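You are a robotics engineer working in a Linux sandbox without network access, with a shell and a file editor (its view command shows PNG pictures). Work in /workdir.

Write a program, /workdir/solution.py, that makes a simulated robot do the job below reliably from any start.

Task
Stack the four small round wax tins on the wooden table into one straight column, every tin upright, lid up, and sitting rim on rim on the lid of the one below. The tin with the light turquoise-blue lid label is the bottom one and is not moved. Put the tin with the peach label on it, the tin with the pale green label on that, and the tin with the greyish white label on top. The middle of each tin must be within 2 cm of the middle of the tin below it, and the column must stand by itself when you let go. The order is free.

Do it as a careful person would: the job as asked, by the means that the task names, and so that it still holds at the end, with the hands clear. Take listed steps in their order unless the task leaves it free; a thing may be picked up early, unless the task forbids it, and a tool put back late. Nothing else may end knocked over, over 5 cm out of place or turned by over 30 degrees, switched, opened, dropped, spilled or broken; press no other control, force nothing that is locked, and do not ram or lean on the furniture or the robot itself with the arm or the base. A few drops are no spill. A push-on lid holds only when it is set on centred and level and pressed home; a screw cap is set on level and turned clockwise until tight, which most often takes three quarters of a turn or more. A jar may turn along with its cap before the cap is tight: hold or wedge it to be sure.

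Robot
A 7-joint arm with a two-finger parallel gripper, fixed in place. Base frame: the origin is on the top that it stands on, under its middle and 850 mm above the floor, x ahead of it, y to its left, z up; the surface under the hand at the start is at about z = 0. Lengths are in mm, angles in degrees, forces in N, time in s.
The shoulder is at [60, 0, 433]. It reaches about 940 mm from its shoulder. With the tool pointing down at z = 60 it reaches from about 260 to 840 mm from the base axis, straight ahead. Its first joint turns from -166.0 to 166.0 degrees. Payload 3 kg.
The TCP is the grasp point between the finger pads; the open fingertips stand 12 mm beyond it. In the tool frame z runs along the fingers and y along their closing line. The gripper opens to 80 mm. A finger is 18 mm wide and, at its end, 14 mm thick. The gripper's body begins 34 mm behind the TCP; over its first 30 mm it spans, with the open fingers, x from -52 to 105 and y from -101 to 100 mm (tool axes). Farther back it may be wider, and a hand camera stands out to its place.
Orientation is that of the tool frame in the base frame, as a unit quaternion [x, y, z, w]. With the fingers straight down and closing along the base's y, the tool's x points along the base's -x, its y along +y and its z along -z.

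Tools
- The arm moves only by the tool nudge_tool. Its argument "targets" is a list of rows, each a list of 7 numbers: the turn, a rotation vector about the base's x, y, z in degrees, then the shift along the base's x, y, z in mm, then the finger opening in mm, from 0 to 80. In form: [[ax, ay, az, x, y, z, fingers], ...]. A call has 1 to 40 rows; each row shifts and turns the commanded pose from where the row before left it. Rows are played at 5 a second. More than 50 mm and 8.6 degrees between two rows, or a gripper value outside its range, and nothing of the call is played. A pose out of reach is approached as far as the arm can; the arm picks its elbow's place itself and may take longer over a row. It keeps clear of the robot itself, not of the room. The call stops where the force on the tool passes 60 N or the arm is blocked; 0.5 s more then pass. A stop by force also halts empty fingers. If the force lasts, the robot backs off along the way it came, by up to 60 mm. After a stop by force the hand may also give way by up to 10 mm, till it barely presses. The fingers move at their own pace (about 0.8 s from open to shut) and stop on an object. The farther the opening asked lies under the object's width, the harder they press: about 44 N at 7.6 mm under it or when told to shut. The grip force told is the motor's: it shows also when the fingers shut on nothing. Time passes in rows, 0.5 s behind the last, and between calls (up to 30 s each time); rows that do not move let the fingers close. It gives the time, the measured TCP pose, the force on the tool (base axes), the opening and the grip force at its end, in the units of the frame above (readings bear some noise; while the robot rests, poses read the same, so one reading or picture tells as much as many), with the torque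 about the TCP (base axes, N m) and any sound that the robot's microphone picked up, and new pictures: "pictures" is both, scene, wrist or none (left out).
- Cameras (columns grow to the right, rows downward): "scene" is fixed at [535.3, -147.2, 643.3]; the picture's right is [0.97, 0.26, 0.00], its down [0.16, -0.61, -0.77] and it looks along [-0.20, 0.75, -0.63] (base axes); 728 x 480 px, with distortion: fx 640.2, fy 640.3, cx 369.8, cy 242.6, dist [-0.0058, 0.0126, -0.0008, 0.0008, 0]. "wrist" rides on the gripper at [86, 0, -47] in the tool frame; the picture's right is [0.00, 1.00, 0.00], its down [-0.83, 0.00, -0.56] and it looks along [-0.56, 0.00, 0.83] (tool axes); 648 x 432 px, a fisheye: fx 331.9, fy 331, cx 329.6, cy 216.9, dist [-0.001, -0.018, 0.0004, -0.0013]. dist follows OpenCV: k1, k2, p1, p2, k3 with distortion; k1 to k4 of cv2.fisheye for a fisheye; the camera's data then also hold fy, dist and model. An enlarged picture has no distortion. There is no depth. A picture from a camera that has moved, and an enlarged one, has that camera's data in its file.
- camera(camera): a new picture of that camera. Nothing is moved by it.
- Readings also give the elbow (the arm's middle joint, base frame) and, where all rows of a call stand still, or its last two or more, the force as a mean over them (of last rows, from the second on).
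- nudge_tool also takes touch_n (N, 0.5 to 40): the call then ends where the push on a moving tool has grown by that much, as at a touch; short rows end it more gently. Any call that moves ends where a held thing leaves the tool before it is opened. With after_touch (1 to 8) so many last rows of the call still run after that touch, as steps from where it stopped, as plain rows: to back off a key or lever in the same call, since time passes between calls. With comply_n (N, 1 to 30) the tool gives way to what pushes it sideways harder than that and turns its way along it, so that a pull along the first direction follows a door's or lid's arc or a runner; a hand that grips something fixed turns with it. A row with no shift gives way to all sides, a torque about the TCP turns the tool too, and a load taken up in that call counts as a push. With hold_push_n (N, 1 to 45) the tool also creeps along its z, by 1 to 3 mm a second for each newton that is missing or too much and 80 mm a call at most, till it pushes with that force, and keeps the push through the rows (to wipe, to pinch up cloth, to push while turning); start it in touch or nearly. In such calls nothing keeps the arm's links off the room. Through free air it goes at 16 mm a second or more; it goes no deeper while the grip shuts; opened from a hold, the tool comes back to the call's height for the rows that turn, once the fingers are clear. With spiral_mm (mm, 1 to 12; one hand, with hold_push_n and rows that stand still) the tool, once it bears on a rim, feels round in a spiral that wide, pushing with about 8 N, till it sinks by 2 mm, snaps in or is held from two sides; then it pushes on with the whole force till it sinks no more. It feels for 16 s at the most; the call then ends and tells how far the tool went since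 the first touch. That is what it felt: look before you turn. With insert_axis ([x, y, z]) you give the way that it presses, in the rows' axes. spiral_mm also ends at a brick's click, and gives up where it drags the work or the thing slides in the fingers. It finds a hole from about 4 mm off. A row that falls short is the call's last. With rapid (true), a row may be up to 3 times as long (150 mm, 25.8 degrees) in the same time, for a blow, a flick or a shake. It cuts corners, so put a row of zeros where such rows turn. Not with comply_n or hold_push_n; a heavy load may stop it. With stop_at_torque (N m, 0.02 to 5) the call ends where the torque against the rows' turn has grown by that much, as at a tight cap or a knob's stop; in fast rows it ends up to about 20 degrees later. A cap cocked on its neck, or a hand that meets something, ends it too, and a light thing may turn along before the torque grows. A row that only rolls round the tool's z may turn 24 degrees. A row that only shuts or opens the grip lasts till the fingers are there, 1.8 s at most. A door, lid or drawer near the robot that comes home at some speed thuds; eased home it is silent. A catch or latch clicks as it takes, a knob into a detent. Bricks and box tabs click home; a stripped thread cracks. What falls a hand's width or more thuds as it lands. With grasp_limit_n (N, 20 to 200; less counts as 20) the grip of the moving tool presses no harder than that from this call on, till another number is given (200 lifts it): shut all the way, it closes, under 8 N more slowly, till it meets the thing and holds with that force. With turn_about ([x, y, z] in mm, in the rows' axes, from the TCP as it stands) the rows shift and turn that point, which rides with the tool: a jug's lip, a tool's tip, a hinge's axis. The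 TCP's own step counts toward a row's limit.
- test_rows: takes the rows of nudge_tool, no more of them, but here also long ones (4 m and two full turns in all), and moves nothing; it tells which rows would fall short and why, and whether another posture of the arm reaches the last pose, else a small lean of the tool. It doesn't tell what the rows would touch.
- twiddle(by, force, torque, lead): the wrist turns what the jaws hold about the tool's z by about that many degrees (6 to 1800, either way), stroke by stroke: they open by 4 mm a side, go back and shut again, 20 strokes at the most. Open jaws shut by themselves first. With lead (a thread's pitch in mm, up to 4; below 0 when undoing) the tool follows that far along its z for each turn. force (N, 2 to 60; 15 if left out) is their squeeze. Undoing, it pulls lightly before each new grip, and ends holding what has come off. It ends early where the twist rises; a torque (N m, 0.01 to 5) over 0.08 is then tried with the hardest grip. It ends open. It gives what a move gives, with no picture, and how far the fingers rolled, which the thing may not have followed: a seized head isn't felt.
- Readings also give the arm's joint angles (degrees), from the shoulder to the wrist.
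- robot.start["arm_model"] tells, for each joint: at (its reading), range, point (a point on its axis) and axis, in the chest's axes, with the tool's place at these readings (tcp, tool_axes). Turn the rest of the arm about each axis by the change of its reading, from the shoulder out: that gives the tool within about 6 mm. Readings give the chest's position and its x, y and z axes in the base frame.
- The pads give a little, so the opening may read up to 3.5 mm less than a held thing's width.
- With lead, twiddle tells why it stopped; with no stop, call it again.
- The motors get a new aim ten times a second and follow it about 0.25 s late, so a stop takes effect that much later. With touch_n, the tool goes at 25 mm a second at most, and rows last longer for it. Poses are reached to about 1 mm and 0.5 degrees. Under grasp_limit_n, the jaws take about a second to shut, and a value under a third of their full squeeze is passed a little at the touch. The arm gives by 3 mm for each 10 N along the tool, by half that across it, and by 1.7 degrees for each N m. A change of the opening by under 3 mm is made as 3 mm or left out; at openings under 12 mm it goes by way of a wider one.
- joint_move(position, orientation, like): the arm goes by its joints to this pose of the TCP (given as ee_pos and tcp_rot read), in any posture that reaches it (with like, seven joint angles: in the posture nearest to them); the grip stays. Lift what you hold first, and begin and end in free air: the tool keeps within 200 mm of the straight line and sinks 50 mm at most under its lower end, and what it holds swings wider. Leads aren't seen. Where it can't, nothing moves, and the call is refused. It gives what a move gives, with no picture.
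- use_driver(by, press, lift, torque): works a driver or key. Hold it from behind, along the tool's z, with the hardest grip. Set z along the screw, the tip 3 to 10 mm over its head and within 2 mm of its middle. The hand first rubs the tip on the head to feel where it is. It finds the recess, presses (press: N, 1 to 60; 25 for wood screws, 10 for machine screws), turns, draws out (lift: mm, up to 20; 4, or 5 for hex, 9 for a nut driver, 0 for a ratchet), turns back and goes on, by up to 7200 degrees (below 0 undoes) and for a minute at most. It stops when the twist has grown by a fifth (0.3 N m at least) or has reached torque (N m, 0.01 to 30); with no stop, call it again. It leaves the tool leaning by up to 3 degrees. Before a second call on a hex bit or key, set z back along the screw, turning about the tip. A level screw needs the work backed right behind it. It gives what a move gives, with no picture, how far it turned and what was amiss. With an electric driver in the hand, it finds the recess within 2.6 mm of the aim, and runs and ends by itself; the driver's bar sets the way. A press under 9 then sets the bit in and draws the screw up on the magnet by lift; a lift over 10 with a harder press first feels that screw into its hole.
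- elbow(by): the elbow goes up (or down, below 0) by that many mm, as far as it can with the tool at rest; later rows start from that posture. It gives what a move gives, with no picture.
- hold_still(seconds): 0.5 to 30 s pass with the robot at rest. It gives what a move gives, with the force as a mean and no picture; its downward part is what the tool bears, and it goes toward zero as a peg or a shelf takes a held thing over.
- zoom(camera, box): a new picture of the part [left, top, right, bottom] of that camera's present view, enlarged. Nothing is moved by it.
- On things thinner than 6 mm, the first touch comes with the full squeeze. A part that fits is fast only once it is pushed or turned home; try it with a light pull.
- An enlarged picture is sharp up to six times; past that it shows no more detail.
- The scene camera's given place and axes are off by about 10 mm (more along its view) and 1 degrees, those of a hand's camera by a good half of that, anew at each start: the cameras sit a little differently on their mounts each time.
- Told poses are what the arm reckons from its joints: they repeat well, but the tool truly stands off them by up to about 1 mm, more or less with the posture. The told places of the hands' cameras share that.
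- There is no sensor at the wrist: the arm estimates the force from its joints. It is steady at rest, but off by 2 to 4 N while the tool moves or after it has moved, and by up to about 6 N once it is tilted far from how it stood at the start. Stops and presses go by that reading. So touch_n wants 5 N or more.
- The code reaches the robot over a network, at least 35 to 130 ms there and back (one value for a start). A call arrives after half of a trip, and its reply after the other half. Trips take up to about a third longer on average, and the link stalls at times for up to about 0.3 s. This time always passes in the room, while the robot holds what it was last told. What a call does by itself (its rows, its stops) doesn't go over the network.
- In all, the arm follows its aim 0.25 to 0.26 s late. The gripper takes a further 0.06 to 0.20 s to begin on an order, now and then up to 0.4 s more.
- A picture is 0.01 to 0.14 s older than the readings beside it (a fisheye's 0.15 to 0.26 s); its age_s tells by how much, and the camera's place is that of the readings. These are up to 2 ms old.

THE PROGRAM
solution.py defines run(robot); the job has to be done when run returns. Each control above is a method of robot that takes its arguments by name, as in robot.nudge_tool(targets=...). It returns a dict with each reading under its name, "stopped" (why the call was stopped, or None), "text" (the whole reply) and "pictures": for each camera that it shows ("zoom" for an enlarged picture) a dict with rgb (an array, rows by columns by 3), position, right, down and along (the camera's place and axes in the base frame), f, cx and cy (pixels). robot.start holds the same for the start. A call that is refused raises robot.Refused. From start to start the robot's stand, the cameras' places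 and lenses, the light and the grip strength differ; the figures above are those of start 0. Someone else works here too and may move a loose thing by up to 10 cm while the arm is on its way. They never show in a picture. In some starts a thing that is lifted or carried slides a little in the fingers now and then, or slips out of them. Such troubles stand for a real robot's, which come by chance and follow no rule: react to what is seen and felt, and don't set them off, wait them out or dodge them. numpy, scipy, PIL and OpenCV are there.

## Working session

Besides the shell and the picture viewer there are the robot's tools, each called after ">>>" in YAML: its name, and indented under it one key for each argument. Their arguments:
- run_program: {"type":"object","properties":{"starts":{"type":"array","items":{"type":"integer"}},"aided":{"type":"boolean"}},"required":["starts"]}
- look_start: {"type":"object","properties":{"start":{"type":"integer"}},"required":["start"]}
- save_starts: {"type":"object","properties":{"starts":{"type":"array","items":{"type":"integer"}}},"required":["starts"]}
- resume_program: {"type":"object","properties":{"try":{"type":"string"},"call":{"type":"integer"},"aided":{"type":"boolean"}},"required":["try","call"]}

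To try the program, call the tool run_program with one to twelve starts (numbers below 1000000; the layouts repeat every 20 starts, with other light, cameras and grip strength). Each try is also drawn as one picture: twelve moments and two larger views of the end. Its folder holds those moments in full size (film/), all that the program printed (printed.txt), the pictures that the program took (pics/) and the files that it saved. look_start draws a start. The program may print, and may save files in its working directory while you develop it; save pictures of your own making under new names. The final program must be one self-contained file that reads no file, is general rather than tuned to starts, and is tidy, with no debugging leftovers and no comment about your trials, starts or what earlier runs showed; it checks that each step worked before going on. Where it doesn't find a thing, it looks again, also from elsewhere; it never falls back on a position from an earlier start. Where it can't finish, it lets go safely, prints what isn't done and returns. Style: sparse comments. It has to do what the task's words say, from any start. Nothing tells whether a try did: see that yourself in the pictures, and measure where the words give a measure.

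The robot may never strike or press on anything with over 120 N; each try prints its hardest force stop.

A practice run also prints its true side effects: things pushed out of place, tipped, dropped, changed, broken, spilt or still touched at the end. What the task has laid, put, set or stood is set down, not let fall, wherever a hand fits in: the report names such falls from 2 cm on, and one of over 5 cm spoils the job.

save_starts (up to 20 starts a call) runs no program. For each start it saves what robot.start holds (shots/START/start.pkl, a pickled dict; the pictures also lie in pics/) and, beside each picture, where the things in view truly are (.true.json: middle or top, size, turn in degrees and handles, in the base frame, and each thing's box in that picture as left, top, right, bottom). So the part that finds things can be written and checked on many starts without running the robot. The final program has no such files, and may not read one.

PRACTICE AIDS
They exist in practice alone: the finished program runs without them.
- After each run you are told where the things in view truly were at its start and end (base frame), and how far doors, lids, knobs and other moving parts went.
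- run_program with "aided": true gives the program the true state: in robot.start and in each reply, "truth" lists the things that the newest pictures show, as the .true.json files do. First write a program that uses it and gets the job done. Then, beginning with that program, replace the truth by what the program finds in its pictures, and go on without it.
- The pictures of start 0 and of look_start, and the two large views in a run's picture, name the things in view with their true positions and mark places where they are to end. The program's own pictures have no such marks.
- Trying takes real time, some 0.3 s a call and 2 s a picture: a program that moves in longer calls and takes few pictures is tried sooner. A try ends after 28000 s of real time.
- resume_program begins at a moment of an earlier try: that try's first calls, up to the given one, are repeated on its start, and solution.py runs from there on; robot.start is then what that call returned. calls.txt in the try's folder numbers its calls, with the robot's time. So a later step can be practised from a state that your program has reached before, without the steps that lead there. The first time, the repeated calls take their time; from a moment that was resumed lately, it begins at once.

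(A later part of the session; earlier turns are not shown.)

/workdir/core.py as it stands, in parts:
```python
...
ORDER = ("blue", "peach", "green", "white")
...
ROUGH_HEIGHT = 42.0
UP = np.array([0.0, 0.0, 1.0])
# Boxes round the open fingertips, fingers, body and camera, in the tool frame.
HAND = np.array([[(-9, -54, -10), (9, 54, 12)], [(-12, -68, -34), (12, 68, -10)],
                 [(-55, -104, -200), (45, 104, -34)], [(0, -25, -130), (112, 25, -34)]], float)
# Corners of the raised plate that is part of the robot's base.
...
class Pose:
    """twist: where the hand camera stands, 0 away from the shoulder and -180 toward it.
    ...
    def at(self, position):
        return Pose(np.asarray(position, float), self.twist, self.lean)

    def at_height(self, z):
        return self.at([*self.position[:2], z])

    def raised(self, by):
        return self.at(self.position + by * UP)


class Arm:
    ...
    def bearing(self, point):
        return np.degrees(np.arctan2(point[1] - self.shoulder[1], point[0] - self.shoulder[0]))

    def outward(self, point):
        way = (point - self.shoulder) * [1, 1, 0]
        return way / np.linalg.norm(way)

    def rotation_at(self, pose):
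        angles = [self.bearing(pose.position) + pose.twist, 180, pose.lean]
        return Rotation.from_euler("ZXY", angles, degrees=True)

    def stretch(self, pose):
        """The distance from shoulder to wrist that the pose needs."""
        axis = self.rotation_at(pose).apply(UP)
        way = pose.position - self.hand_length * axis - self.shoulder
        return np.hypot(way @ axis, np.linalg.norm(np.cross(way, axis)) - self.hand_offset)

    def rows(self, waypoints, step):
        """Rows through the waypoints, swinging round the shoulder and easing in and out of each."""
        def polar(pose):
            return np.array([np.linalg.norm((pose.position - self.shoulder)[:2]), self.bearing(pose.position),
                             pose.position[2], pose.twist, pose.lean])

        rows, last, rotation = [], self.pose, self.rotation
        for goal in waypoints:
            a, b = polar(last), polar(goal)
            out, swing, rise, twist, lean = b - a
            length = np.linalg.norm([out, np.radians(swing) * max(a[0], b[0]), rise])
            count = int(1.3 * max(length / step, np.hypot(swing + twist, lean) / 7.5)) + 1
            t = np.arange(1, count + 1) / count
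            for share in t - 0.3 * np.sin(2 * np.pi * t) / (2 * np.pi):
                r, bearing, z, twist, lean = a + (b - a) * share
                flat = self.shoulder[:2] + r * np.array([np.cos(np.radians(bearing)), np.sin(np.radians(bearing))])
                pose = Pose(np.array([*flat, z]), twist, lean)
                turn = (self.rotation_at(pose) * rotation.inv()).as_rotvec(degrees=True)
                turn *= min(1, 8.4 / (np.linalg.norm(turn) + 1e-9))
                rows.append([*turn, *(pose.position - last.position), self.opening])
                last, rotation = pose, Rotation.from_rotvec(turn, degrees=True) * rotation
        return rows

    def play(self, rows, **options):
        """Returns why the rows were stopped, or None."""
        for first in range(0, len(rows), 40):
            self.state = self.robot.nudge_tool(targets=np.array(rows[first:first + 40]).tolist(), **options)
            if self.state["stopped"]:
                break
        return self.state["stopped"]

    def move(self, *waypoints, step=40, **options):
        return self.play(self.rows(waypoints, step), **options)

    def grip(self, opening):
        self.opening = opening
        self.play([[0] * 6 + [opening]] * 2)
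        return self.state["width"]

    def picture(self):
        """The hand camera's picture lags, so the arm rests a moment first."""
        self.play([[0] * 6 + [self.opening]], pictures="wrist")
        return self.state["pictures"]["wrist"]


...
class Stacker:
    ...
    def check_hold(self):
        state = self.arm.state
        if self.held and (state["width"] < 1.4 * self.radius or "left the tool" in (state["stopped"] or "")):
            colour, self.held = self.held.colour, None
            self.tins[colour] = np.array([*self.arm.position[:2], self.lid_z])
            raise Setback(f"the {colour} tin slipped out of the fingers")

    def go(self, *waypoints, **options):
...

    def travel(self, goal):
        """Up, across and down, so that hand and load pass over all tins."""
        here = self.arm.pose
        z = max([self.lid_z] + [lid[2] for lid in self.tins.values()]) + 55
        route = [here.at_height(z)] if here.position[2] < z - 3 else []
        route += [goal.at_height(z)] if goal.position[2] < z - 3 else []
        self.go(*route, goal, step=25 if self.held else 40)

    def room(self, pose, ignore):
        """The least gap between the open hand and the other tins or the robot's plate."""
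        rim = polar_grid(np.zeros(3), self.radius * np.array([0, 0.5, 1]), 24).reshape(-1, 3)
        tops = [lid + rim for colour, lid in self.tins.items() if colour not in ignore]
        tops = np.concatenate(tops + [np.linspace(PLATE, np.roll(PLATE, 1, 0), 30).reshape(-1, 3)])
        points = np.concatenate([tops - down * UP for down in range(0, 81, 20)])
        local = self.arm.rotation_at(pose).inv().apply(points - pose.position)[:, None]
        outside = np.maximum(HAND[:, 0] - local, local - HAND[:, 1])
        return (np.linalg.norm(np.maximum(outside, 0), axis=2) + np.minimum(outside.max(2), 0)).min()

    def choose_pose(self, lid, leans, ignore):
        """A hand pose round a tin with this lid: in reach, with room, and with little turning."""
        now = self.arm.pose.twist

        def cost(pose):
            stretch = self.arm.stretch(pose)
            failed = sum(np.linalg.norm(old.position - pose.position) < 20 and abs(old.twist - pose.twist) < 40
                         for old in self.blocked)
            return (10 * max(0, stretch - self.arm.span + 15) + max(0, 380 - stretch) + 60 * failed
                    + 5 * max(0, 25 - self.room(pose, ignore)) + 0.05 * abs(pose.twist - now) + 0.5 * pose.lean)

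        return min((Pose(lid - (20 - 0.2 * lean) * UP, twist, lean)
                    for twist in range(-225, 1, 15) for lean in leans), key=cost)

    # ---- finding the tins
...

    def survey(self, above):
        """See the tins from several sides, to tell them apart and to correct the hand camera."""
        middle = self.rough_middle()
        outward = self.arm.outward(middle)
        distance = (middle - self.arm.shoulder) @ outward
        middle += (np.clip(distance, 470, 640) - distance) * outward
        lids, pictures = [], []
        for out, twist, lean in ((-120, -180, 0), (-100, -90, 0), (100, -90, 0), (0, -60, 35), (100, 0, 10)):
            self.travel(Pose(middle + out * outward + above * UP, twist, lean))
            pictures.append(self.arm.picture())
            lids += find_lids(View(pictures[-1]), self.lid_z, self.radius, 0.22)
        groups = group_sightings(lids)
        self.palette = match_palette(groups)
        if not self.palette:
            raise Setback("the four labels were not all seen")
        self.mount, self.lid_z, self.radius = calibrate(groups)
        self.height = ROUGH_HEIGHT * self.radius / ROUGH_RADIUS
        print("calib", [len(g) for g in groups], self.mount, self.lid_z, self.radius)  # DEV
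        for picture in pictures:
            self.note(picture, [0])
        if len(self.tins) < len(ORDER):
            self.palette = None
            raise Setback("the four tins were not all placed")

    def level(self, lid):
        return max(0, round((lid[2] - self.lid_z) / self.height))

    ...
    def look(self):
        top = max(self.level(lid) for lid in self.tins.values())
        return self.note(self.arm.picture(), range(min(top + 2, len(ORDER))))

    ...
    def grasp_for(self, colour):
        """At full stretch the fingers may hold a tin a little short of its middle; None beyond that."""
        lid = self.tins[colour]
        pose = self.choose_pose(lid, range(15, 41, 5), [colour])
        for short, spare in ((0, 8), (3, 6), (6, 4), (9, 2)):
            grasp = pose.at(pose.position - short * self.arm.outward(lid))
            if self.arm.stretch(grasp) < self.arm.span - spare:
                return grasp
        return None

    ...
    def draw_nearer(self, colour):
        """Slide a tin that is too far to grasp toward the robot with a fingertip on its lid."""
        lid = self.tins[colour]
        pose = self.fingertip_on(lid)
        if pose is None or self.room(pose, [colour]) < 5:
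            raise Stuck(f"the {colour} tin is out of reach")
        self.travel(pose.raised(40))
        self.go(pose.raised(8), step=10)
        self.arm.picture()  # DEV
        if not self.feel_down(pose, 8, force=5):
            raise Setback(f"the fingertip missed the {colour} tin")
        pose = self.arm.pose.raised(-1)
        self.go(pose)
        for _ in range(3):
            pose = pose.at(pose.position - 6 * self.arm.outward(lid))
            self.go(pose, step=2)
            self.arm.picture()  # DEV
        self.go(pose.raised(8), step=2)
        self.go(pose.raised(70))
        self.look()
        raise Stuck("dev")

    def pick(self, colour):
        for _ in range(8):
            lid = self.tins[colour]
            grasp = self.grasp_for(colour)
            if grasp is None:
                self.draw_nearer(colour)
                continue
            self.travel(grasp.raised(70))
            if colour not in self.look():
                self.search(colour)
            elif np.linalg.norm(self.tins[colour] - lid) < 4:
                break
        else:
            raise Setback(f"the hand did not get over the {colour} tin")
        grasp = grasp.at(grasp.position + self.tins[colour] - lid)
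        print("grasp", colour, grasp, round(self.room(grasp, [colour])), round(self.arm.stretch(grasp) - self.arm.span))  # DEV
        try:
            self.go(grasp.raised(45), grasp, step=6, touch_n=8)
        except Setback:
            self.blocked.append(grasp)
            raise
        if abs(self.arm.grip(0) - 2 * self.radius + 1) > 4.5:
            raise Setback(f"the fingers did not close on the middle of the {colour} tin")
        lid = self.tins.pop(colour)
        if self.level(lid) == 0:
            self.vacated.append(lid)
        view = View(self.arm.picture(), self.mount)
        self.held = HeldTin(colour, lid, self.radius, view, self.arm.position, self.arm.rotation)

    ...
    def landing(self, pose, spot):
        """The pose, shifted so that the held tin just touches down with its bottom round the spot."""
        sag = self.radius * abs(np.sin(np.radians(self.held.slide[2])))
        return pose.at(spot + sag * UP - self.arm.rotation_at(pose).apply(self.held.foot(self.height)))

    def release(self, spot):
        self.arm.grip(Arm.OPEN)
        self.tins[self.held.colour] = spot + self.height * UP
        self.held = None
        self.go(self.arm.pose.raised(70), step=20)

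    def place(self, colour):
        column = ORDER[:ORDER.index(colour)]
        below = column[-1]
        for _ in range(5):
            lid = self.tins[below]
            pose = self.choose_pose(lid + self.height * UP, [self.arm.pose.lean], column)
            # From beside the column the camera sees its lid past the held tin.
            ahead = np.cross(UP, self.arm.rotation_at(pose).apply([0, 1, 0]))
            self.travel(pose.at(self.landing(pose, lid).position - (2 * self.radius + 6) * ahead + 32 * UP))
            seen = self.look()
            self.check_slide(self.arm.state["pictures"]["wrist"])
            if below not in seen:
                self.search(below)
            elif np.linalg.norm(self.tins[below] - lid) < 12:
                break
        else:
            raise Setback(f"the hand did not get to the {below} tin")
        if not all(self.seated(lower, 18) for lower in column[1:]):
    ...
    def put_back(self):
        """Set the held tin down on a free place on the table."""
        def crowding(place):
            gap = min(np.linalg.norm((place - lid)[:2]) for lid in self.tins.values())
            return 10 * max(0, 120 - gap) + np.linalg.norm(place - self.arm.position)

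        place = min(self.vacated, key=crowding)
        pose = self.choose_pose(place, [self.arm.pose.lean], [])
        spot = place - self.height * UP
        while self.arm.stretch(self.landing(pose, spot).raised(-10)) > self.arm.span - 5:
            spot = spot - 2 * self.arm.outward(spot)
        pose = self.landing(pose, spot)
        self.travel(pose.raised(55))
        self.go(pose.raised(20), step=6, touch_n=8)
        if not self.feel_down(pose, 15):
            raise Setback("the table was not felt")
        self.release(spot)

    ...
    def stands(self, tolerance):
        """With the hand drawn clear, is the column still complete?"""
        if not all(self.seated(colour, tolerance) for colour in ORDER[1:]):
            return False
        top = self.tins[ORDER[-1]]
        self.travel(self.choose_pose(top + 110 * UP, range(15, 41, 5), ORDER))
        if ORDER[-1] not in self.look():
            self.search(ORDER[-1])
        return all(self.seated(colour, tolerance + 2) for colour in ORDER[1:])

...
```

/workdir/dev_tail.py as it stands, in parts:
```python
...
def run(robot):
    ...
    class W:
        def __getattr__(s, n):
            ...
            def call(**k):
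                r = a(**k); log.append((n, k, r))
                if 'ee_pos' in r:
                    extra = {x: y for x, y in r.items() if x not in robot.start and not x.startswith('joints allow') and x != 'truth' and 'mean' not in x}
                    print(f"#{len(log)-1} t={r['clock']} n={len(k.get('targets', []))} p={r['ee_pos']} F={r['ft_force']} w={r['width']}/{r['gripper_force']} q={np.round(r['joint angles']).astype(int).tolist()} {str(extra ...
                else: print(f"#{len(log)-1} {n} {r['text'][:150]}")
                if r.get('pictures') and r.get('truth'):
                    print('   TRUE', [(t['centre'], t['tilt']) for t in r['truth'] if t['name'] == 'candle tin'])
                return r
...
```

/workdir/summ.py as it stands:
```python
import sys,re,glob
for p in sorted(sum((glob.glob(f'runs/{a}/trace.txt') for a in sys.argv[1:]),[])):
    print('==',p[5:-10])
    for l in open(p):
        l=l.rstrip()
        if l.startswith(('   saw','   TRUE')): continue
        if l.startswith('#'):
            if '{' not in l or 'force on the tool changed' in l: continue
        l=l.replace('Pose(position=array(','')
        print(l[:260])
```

```bash
cd /workdir; sed -n '/^#35 /,/^placed green/p' runs/008_start13/trace.txt | cut -c1-170
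```

```text
#35 t=62.6 n=1 p=[688.0, 125.9, 129.7] F=[0.7, 0.2, -2.8] w=62.4/60.6 q=[32, 43, -19, 114, 15, 14, -156] 
   TRUE [([757.0, 100.0, 53.0], 0), ([756.0, 100.0, 11.0], 0), ([692.0, 124.0, 128.0], 1), ([477.0, 72.0, 11.0], 0)]
   saw peach [755.72  99.8   73.4 ] 0.83 -0.06 True
   slide [1.9 1.5 0.2] 0.83
#36 t=65.0 n=4 p=[754.5, 101.2, 112.4] F=[0.8, 0.8, -1.3] w=62.4/60.5 q=[26, 52, -17, 97, 14, 21, -155] 
#37 t=65.8 n=1 p=[754.4, 101.0, 112.8] F=[1.2, 1.2, -1.7] w=62.4/60.3 q=[26, 52, -17, 97, 14, 21, -155] 
   TRUE [([757.0, 100.0, 53.0], 0), ([756.0, 100.0, 11.0], 0), ([758.0, 99.0, 112.0], 0), ([477.0, 72.0, 11.0], 0)]
   slide [1.9 1.9 0.4] 0.83
#38 t=67.7 n=3 p=[754.2, 100.5, 106.2] F=[0.6, 1.3, -2.1] w=62.4/60.7 q=[27, 53, -19, 97, 16, 21, -156] 
#39 t=70.1 n=12 p=[755.0, 100.0, 96.6] F=[1.0, 0.2, -0.8] w=62.4/60.5 q=[26, 54, -18, 96, 16, 20, -156] {'stopped in row 9': "the force on the tool changed by as much as 
touch [ 0.87 -0.33 -0.56]
#40 t=71.3 n=2 p=[755.0, 100.0, 96.5] F=[0.9, 0.3, -1.2] w=80.0/0.2 q=[26, 54, -18, 96, 16, 20, -156] 
#41 t=72.8 n=5 p=[753.6, 100.0, 166.5] F=[0.3, 0.9, -1.5] w=80.0/0.1 q=[28, 45, -20, 100, 13, 25, -154] 
#42 t=73.6 n=1 p=[753.8, 100.1, 166.7] F=[0.1, 0.8, -1.6] w=80.0/0.0 q=[28, 45, -20, 100, 13, 25, -154] 
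   TRUE [([757.0, 100.0, 53.0], 0), ([756.0, 100.0, 11.0], 0), ([757.0, 94.0, 95.0], 0), ([477.0, 72.0, 11.0], 0)]
   saw green [755.04  94.35 115.01] 0.89 -0.01 True
   saw white [480.38  71.83  34.12] 0.71 -0.04 False
placed green [-0.67 -5.45 41.61]
```

```bash
cd /workdir; python - <<'E'
s=open('core.py').read()
def rep(a,b,n=1):
    global s
    assert s.count(a)>=1,a
    s=s.replace(a,b)
rep('''    def grip(self, opening):
        self.opening = opening
        self.play([[0] * 6 + [opening]] * 2)
''','''    def reaches(self, *waypoints):
        rows = np.array(self.rows(waypoints, step=150, turn_step=30)[:40])
        return "short" not in self.robot.test_rows(targets=rows.tolist())["text"]

    def grip(self, *openings):
        self.opening = openings[-1]
        self.play([[0] * 6 + [opening] for opening in openings for _ in range(2)])
''')
rep("def rows(self, waypoints, step):","def rows(self, waypoints, step, turn_step=7.5):")
rep("lean) / 7.5))","lean) / turn_step))")
rep("min(1, 8.4 / (","min(1, 1.12 * turn_step / (")
rep('''    def release(self, spot):
        self.arm.grip(Arm.OPEN)
''','''    def release(self, spot):
        self.arm.picture()  # DEV
        self.arm.grip(2 * self.radius - 1.5, 2 * self.radius + 2, Arm.OPEN)
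        self.arm.picture()  # DEV
''')
rep("def room(self, pose, ignore):","def room(self, pose, lid):")
rep('''"""The least gap between the open hand and the other tins or the robot's plate."""''','''"""The least gap from the open hand to the robot's plate and the tins beside this lid."""''')
rep("[lid + rim for colour, lid in self.tins.items() if colour not in ignore]","[other + rim for other in self.tins.values() if np.linalg.norm((other - lid)[:2]) > self.radius]")
rep("def choose_pose(self, lid, leans, ignore):","def choose_pose(self, lid, leans, approach):")
rep("self.room(pose, ignore)","self.room(pose, lid)")
rep('''        return min((Pose(lid - (20 - 0.2 * lean) * UP, twist, lean)
                    for twist in range(-225, 1, 15) for lean in leans), key=cost)
''','''        poses = sorted((Pose(lid - (20 - 0.2 * lean) * UP, twist, lean)
                        for twist in range(-225, 1, 15) for lean in leans), key=cost)
        if self.arm.stretch(poses[0]) > self.arm.span - 15:
            return poses[0]
        return next((pose for pose in poses[:12] if self.arm.reaches(approach(pose), pose)), poses[0])

    def above(self, pose):
        return pose.raised(70)

    def beside(self, pose):
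        """From here the camera sees the landing place past the held tin."""
        ahead = np.cross(UP, self.arm.rotation_at(pose).apply([0, 1, 0]))
        return pose.at(pose.position - (2 * self.radius + 6) * ahead + 32 * UP)
''')
rep("self.choose_pose(lid, range(15, 41, 5), [colour])","self.choose_pose(lid, LEANS, self.above)")
rep("self.room(pose, [colour])","self.room(pose, lid)")
rep("self.room(grasp, [colour])","self.room(grasp, lid)")
rep("self.travel(grasp.raised(70))","self.travel(self.above(grasp))")
rep("self.go(self.arm.pose.raised(70), step=20)","self.go(self.above(self.arm.pose), step=20)")
rep('''[self.arm.pose.lean], column)
            # From beside the column the camera sees its lid past the held tin.
            ahead = np.cross(UP, self.arm.rotation_at(pose).apply([0, 1, 0]))
            self.travel(pose.at(self.landing(pose, lid).position - (2 * self.radius + 6) * ahead + 32 * UP))
''','''[self.arm.pose.lean], self.beside)
            self.travel(self.beside(self.landing(pose, lid)))
''')
rep("[self.arm.pose.lean], [])","[self.arm.pose.lean], self.above)")
rep("self.travel(self.choose_pose(top + 110 * UP, range(15, 41, 5), ORDER))","self.travel(self.choose_pose(top, LEANS, self.above).raised(110))")
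rep("def survey(self, above):","def survey(self, altitude):")
rep("+ above * UP","+ altitude * UP")
rep("UP = np.array([0.0, 0.0, 1.0])\n","UP = np.array([0.0, 0.0, 1.0])\n# Some lean lets the camera see the held lid; more lean gives more reach.\nLEANS = range(15, 41, 5)\n")
open('core.py','w').write(s)
E
cat > dev_far.py <<'E'


_survey = Stacker.survey
def survey(self, altitude):
    _survey(self, altitude)
    lid = self.tins['peach']
    u = self.arm.outward(lid)
    want = FAR(self.robot)
    self.travel(self.above(self.grasp_for('peach'))); self.look()
    for _ in range(3):
        lid = self.tins['peach']; u = self.arm.outward(lid)
        d = want - (lid - self.arm.shoulder) @ u
        if d < 3: break
        goal = lid + d * u
        pose = Pose(goal - 22 * u, -36, 60)
        for _ in range(2): pose = pose.at(goal - (self.radius + 5) * u - 10 * UP - self.arm.rotation_at(pose).apply([-9, -50, 12]))
        a = pose.at(pose.position - (d + 12) * u)
        self.travel(a.raised(50)); self.go(a, step=8)
        self.arm.move(pose, step=5)
        self.arm.move(self.arm.pose.at(self.arm.position - 10 * u), self.arm.pose.raised(70)); self.look()
    print('DEV far at', (self.tins['peach'] - self.arm.shoulder) @ u)
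Stacker.survey = survey
E
(cat core.py dev_far.py; echo "FAR=lambda r: 912 if r.start['ee_pos'][1]<0 else 890"; cat dev_tail.py) > solution.py; python -c "import solution"
```

```text
(no output)
```

>>> run_program:
  starts: [13,10]
  aided: true

```text
start 13: the program ran to its end; ended at 171 s after 102 calls; force stops 1, the hardest at 66 N; side effects: none; picture: runs/009_start13/film.png
truly, at the start (base frame, mm): candle tin middle [908.0, 86.0, 11.0], turned -84.0 degrees; candle tin middle [756.0, 100.0, 11.0], turned -84.0 degrees; candle tin middle [609.0, 55.0, 11.0], turned -84.0 degrees; candle tin middle [477.0, 72.0, 11.0], turned -84.0 degrees; fine liner middle [629.0, 249.0, -4.0], turned 6.0 degrees
truly, at the end (base frame, mm): candle tin middle [752.0, 107.0, 53.0], turned -81.0 degrees; candle tin middle [751.0, 107.0, 11.0], turned -81.0 degrees; candle tin middle [750.0, 106.0, 95.0], turned -83.0 degrees; candle tin middle [751.0, 105.0, 137.0], turned -88.0 degrees; thanks stamp middle [799.0, 266.0, 24.0], turned 6.0 degrees; fine liner middle [629.0, 249.0, -4.0], turned 6.0 degrees; open ink pad middle [908.0, 277.0, -3.0], turned 6.0 degrees; note pad middle [607.0, 377.0, -4.0], turned 6.0 degrees; plain card middle [855.0, 402.0, -9.0], its own corners [[787.0, 342.0, -9.0], [934.0, 357.0, -9.0], [924.0, 462.0, -9.0], [777.0, 447.0, -9.0]], 100% lying open
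truly, parts that move: embosser crank turns from 0 (shut) to 1440 (open) degrees: 0 at the start, 0 to 0 on the way, 0 at the end

start 10: the program ran to its end; ended at 527 s after 526 calls; force stops 1, the hardest at 71 N; side effects: none; picture: runs/009_start10/film.png
truly, at the start (base frame, mm): candle tin middle [692.0, 567.0, 13.0], turned -50.0 degrees; candle tin middle [558.0, 494.0, 13.0], turned -50.0 degrees; candle tin middle [463.0, 374.0, 13.0], turned -50.0 degrees; candle tin middle [344.0, 313.0, 13.0], turned -50.0 degrees
truly, at the end (base frame, mm): candle tin middle [550.0, 493.0, 55.0], turned -46.0 degrees; candle tin middle [549.0, 493.0, 13.0], turned -47.0 degrees; candle tin middle [462.0, 372.0, 13.0], turned -48.0 degrees; candle tin middle [344.0, 313.0, 13.0], turned -50.0 degrees; fine liner middle [370.0, 546.0, -2.0], turned 40.0 degrees; thanks stamp middle [501.0, 655.0, 26.0], turned 40.0 degrees; pin back middle [188.0, 490.0, -1.0], turned -20.0 degrees; note pad middle [280.0, 638.0, -2.0], turned 40.0 degrees; pin back middle [135.0, 445.0, -1.0], turned -50.0 degrees; badge parts tray middle [140.0, 494.0, 1.0], turned -50.0 degrees; badge shell middle [144.0, 542.0, -1.0], turned -50.0 degrees; open ink pad middle [585.0, 726.0, -1.0], turned 40.0 degrees; badge shell middle [91.0, 497.0, -1.0], turned -50.0 degrees; gift tag middle [74.0, 308.0, -7.0], its own corners [[80.0, 247.0, -7.0], [133.0, 292.0, -7.0], [69.0, 368.0, -7.0], [15.0, 323.0, -7.0]], 100% lying open
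truly, parts that move: embosser crank turns from 0 (shut) to 1440 (open) degrees: 0 at the start, 0 to 0 on the way, 0 at the end
```

```bash
cd /workdir; for d in $(ls -dt runs/* | head -2); do echo $d; sed -n '/^DEV far/,$p' $d/trace.txt | sed 's/\(TRUE [^)]*)\).*/\1/' | cut -c1-200 | head -40; done
```

```text
runs/009_start10
runs/009_start13
```

```bash
cd /workdir; for s in 13 10; do sed -n '/^calib/,$p' runs/009_start$s/trace.txt | grep -v saw | sed 's/\(TRUE [^)]*)[^)]*)\).*/\1/' | cut -c1-260 | head -12; done; python summ.py 009_start10 | cut -c1-230 | sed -n '10,18p'; grep test_rows runs/009_start10/trace.txt | sed -n '3,6p'
```

```text
calib [5, 5, 4, 4] [-3.8   3.11 -0.39 -0.56  0.35  0.22] 32.1766964942911 33.16485329228606
#12 t=23.2 n=6 p=[895.1, 85.9, 93.7] F=[0.2, 1.6, -1.9] w=80.0/0.0 q=[2, 76, 2, 58, -54, 11, -118] 
#13 t=24.0 n=1 p=[895.4, 85.7, 94.2] F=[0.1, 1.6, -1.9] w=80.0/0.0 q=[2, 76, 2, 58, -54, 11, -118] 
   TRUE [([908.0, 86.0, 11.0], 0), ([756.0, 100.0, 11.0], 0)
#14 t=26.0 n=6 p=[824.8, 41.2, 85.6] F=[1.8, -0.2, -0.8] w=80.0/0.0 q=[38, 76, -47, 79, -76, 9, -37] 
#15 t=28.4 n=9 p=[827.2, 42.9, 51.0] F=[0.9, -3.0, 33.5] w=80.0/0.1 q=[34, 79, -43, 74, -74, 9, -40] 
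#16 t=29.7 n=3 p=[827.6, 43.6, 51.8] F=[0.9, 0.4, 0.4] w=80.0/0.2 q=[34, 79, -43, 74, -74, 9, -40] {'stops so far': '1, the hardest at 66 N', 'stopped in row 3': 'the force on the tool passed its limit at 66 N (the readings are f
Trying again: stopped in row 3: the force on the tool passed its limit at 66 N (the readings are from after the stop); the commanded pose is now the measured one
#17 t=32.5 n=10 p=[897.3, 84.0, 87.3] F=[1.2, 1.4, -0.8] w=80.0/0.0 q=[-9, 81, 19, 56, -60, 8, -141] {'stops so far': '1, the hardest at 66 N'}
#18 t=33.2 n=1 p=[897.4, 84.5, 87.6] F=[1.2, 1.5, -0.7] w=80.0/0.1 q=[-9, 81, 19, 56, -60, 8, -141] {'stops so far': '1, the hardest at 66 N'}
   TRUE [([908.0, 86.0, 11.0], 0), ([751.0, 107.0, 11.0], 0)
grasp peach Pose(position=array([897.52,  84.1 ,  18.8 ]), twist=0, lean=40) 19 -6
calib [5, 5, 4, 4] [-0.78  0.12  0.9   0.39 -0.3   0.16] 34.01976659581868 33.31269466611198
#12 t=24.3 n=7 p=[685.6, 562.4, 94.7] F=[-1.1, -0.6, -1.1] w=80.0/0.0 q=[35, 76, 8, 57, -62, 14, -117] 
#13 t=25.0 n=1 p=[685.8, 561.9, 94.2] F=[-0.6, -0.3, -1.7] w=80.0/0.1 q=[35, 76, 8, 57, -62, 14, -116] 
   TRUE [([692.0, 567.0, 13.0], 0), ([558.0, 494.0, 13.0], 0)
#14 t=27.3 n=7 p=[651.3, 481.5, 85.6] F=[-1.9, 0.7, -2.0] w=80.0/0.0 q=[65, 68, -32, 79, -92, 20, -34] 
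#15 t=29.6 n=9 p=[652.9, 484.0, 53.2] F=[-5.7, -8.5, 34.2] w=80.0/0.1 q=[62, 73, -29, 74, -91, 17, -36] 
#16 t=30.9 n=3 p=[651.9, 484.5, 54.1] F=[-1.9, -0.6, 1.4] w=80.0/0.0 q=[62, 72, -29, 74, -92, 16, -36] {'stops so far': '1, the hardest at 71 N', 'stopped in row 3': 'the force on the tool passed its limit at 71 N (the readings are f
Trying again: stopped in row 3: the force on the tool passed its limit at 71 N (the readings are from after the stop); the commanded pose is now the measured one
#17 t=33.0 n=7 p=[687.6, 561.0, 88.6] F=[-1.9, -1.6, -0.9] w=80.0/0.0 q=[36, 77, 5, 55, -62, 13, -114] {'stops so far': '1, the hardest at 71 N'}
#18 t=33.8 n=1 p=[687.6, 561.3, 88.3] F=[-2.1, -1.1, -2.1] w=80.0/0.0 q=[36, 78, 5, 55, -63, 12, -113] {'stops so far': '1, the hardest at 71 N'}
   TRUE [([692.0, 567.0, 13.0], 0), ([549.0, 493.0, 13.0], 0)
grasp peach Pose(position=array([686.87, 561.69,  20.25]), twist=-15, lean=40) 22 -6
#21 t=40.3 n=1 p=[687.1, 561.9, 20.3] F=[-2.5, -0.5, -3.1] w=63.8/68.0 q=[36, 95, 11, 36, -56, 16, -126] {'stops so far': '1, the hardest at 71 N'}
#23 t=44.1 n=16 p=[489.9, 454.4, 95.9] F=[-2.2, -0.8, -2.9] w=63.8/67.7 q=[46, 45, -2, 105, -140, 12, -28] {'stops so far': '1, the hardest at 71 N'}
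#24 t=45.0 n=1 p=[490.1, 454.6, 95.8] F=[-2.0, -1.1, -3.2] w=63.8/67.8 q=[46, 45, -2, 105, -140, 12, -28] {'stops so far': '1, the hardest at 71 N'}
   slide [ 0.  0. -1.] 0.96
#25 t=47.4 n=4 p=[544.5, 489.5, 78.0] F=[-4.7, -1.2, -3.7] w=63.8/67.8 q=[48, 56, -7, 89, -129, 5, -37] {'stops so far': '1, the hardest at 71 N'}
#26 t=48.2 n=1 p=[544.5, 489.3, 78.4] F=[-4.6, -1.3, -3.6] w=63.8/67.7 q=[48, 56, -7, 89, -129, 5, -37] {'stops so far': '1, the hardest at 71 N'}
   slide [ 0.  -0.1  0. ] 0.99
#27 t=50.1 n=3 p=[543.6, 489.3, 71.3] F=[-1.2, -0.1, -2.7] w=63.8/68.1 q=[49, 57, -8, 88, -130, 4, -34] {'stops so far': '1, the hardest at 71 N'}
touch [ 0.24  0.05 -0.21]
#40 test_rows would fall short: row 2, 3 (row 2: joint 5, 6 at its end (1 is at the shoulder); short by 52.0 mm and 2.0 degrees; another posture of the arm reaches 
#41 test_rows would fall short: row 2, 3 (row 2: joint 5, 6 at its end (1 is at the shoulder); short by 82.0 mm and 4.0 degrees; another posture of the arm reaches 
#42 test_rows would fall short: row 2, 3 (row 2: joint 5, 6 at its end (1 is at the shoulder); short by 19.0 mm and 2.0 degrees; another posture of the arm reaches 
#43 test_rows would fall short: row 1, 2, 3 (row 1: joint 5, 6 at its end (1 is at the shoulder); short by 20.0 mm and 2.0 degrees; another posture of the arm reach
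```

```bash
cd /workdir; cat > ed.py <<'E'
class Ed:
    def __init__(s,p='core.py'): s.p=p;s.s=open(p).read()
    def rep(s,a,b):
        assert s.s.count(a)>=1,a
        s.s=s.s.replace(a,b)
    def between(s,a,b,new):
        i=s.s.index(a);j=s.s.index(b,i);s.s=s.s[:i]+new+s.s[j:]
    def save(s): open(s.p,'w').write(s.s)
E
python - <<'E'
from ed import Ed
e=Ed()
e.rep('''    def grip(self, *openings):''','''    def move_unwound(self, pose):
        """Go to the pose by the joints, into the posture with the elbow up and the forearm unrolled."""
        self.state = self.robot.joint_move(
            position=pose.position.tolist(), orientation=self.rotation_at(pose).as_quat().tolist(),
            like=[float(self.bearing(pose.position)), 30, 0, 110, 0, 30, float(-180 - pose.twist)])

    def grip(self, *openings):''')
e.between('    def travel(self','    def room(','''    def skyline(self):
        return max([self.lid_z] + [lid[2] for lid in self.tins.values()])

    def unwind(self, goal):
        """A move by the joints swings the hand, so it is made well above the tins."""
        here = self.arm.pose
        z = max(self.skyline() + 150, here.position[2])
        self.go(here.at_height(z))
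        self.arm.move_unwound(goal.at_height(z))
        self.check_hold()

    def travel(self, goal):
        """Up, across and down, so that hand and load pass over all tins."""
        z = self.skyline() + 55
        over = goal.at_height(z) if goal.position[2] < z - 8 else goal
        route = [self.arm.pose.at_height(z), over] if self.arm.position[2] < z - 8 else [over]
        if not self.arm.reaches(*route, goal):
            self.unwind(goal)
            route = [over]
        self.go(*route, step=25 if self.held else 40)
        if over is not goal:
            self.go(goal, step=6, touch_n=10)

''')
e.rep('''    def pick(self, colour):
        for _ in range(8):
            lid = self.tins[colour]
''','''    def pick(self, colour):
        for _ in range(8):
            if abs(self.arm.state["joint angles"][4]) > 105:
                self.unwind(Pose(self.arm.position, np.clip(self.arm.pose.twist, -180, -15), LEANS[0]))
            lid = self.tins[colour]
''')
e.rep('''        top = max(self.level(lid) for lid in self.tins.values())
''','''        top = max(map(self.level, self.tins.values()))
''')
e.rep("        self.travel(pose.raised(40))\n        self.go(pose.raised(8), step=10)\n","        self.travel(pose.raised(8))\n")
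e.rep('''        self.travel(pose.raised(55))
        self.go(pose.raised(20), step=6, touch_n=8)
''','''        self.travel(pose.raised(20))
''')
e.save()
e=Ed('dev_far.py')
e.between("    for _ in range(3):","    print('DEV","""    lid = self.tins['peach']; u = self.arm.outward(lid)
    d = min(want, 888) - (lid - self.arm.shoulder) @ u
    a = Pose(lid - (33 + 14 + 6) * u - 4 * UP, 0, 40)
    self.travel(a.raised(60)); self.arm.grip(0); self.travel(a)
    self.arm.move(a.at(a.position + (d + 6) * u), step=5, touch_n=10)
    self.arm.move(self.arm.pose.at(self.arm.position - 10 * u), self.arm.pose.raised(70)); self.arm.grip(80); self.look()
    lid = self.tins['peach']; u = self.arm.outward(lid)
    d = want - (lid - self.arm.shoulder) @ u
    if d > 5:
        goal = lid + d * u
        pose = Pose(goal - 22 * u, -36, 60)
        for _ in range(2): pose = pose.at(goal - (self.radius + 5) * u - 6 * UP - self.arm.rotation_at(pose).apply([-9, -50, 12]))
        a = pose.at(pose.position - (d + 6) * u)
        self.travel(a)
        self.arm.move(pose, step=5, touch_n=10)
        self.arm.move(self.arm.pose.at(self.arm.position - 10 * u), self.arm.pose.raised(70)); self.look()
""")
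e.save()
e=Ed('dev_tail.py');e.rep("x != 'truth'","x not in ('truth', 'stops so far')");e.save()
E
(cat core.py dev_far.py; echo "FAR=lambda r: 912 if r.start['ee_pos'][1]<0 else 890"; cat dev_tail.py) > solution.py; python -c "import solution"
```

```text
(no output)
```

>>> run_program:
  starts: [13,10]
  aided: true

```text
start 13: the program ran to its end; ended at 42 s after 30 calls; force stops 0; side effects: none; picture: runs/010_start13/film.png
truly, at the start (base frame, mm): candle tin middle [908.0, 86.0, 11.0], turned -84.0 degrees; candle tin middle [756.0, 100.0, 11.0], turned -84.0 degrees; candle tin middle [609.0, 55.0, 11.0], turned -84.0 degrees; candle tin middle [477.0, 72.0, 11.0], turned -84.0 degrees; fine liner middle [629.0, 249.0, -4.0], turned 6.0 degrees
truly, at the end (base frame, mm): candle tin middle [1001.0, 117.0, 11.0], turned -84.0 degrees; candle tin middle [766.0, 105.0, 11.0], turned -84.0 degrees; candle tin middle [609.0, 55.0, 11.0], turned -84.0 degrees; candle tin middle [477.0, 72.0, 11.0], turned -84.0 degrees; thanks stamp middle [799.0, 266.0, 24.0], turned 6.0 degrees; open ink pad middle [908.0, 277.0, -3.0], turned 6.0 degrees; flower picture middle [1066.0, 308.0, -9.0], its own corners [[998.0, 248.0, -9.0], [1145.0, 263.0, -9.0], [1134.0, 368.0, -9.0], [987.0, 353.0, -9.0]], 99% lying open; fine liner middle [629.0, 249.0, -4.0], turned 6.0 degrees; plain card middle [855.0, 402.0, -9.0], its own corners [[787.0, 342.0, -9.0], [934.0, 357.0, -9.0], [924.0, 462.0, -9.0], [777.0, 447.0, -9.0]], 100% lying open
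truly, parts that move: embosser crank turns from 0 (shut) to 1440 (open) degrees: 0 at the start, 0 to 0 on the way, 0 at the end

start 10: the program ran to its end; ended at 165 s after 112 calls; force stops 0; side effects: none; picture: runs/010_start10/film.png
truly, at the start (base frame, mm): candle tin middle [692.0, 567.0, 13.0], turned -50.0 degrees; candle tin middle [558.0, 494.0, 13.0], turned -50.0 degrees; candle tin middle [463.0, 374.0, 13.0], turned -50.0 degrees; candle tin middle [344.0, 313.0, 13.0], turned -50.0 degrees
truly, at the end (base frame, mm): candle tin middle [559.0, 494.0, 55.0], turned -47.0 degrees; candle tin middle [557.0, 494.0, 13.0], turned -50.0 degrees; candle tin middle [560.0, 494.0, 97.0], turned -49.0 degrees; candle tin middle [560.0, 492.0, 139.0], turned -53.0 degrees; thanks stamp middle [501.0, 655.0, 26.0], turned 40.0 degrees; fine liner middle [370.0, 546.0, -2.0], turned 40.0 degrees; open ink pad middle [585.0, 726.0, -1.0], turned 40.0 degrees; note pad middle [280.0, 638.0, -2.0], turned 40.0 degrees; plain card middle [471.0, 799.0, -7.0], its own corners [[448.0, 711.0, -7.0], [561.0, 807.0, -7.0], [493.0, 887.0, -7.0], [380.0, 792.0, -7.0]], 100% lying open
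truly, parts that move: embosser crank turns from 0 (shut) to 1440 (open) degrees: 0 at the start, 0 to 0 on the way, 0 at the end
```

```bash
cd /workdir; for d in $(ls -dt runs/* | head -2); do echo $d; sed -n '/^DEV far/,$p' $d/trace.txt | grep -v " n=1 \|saw" | sed 's/\(TRUE [^)]*)\).*/\1/; s/ w=[^ ]*//' | cut -c1-200 | head -22; done
```

```text
runs/010_start10
runs/010_start13
DEV far at 947.670947947263
Not done: the peach tin is out of reach. Not stacked: peach, green, white.
#30 t=42.1 n=7 p=[896.3, 84.1, 291.6] F=[0.3, 0.5, -0.9] q=[-16, 54, 27, 77, -51, 17, -148] 
```

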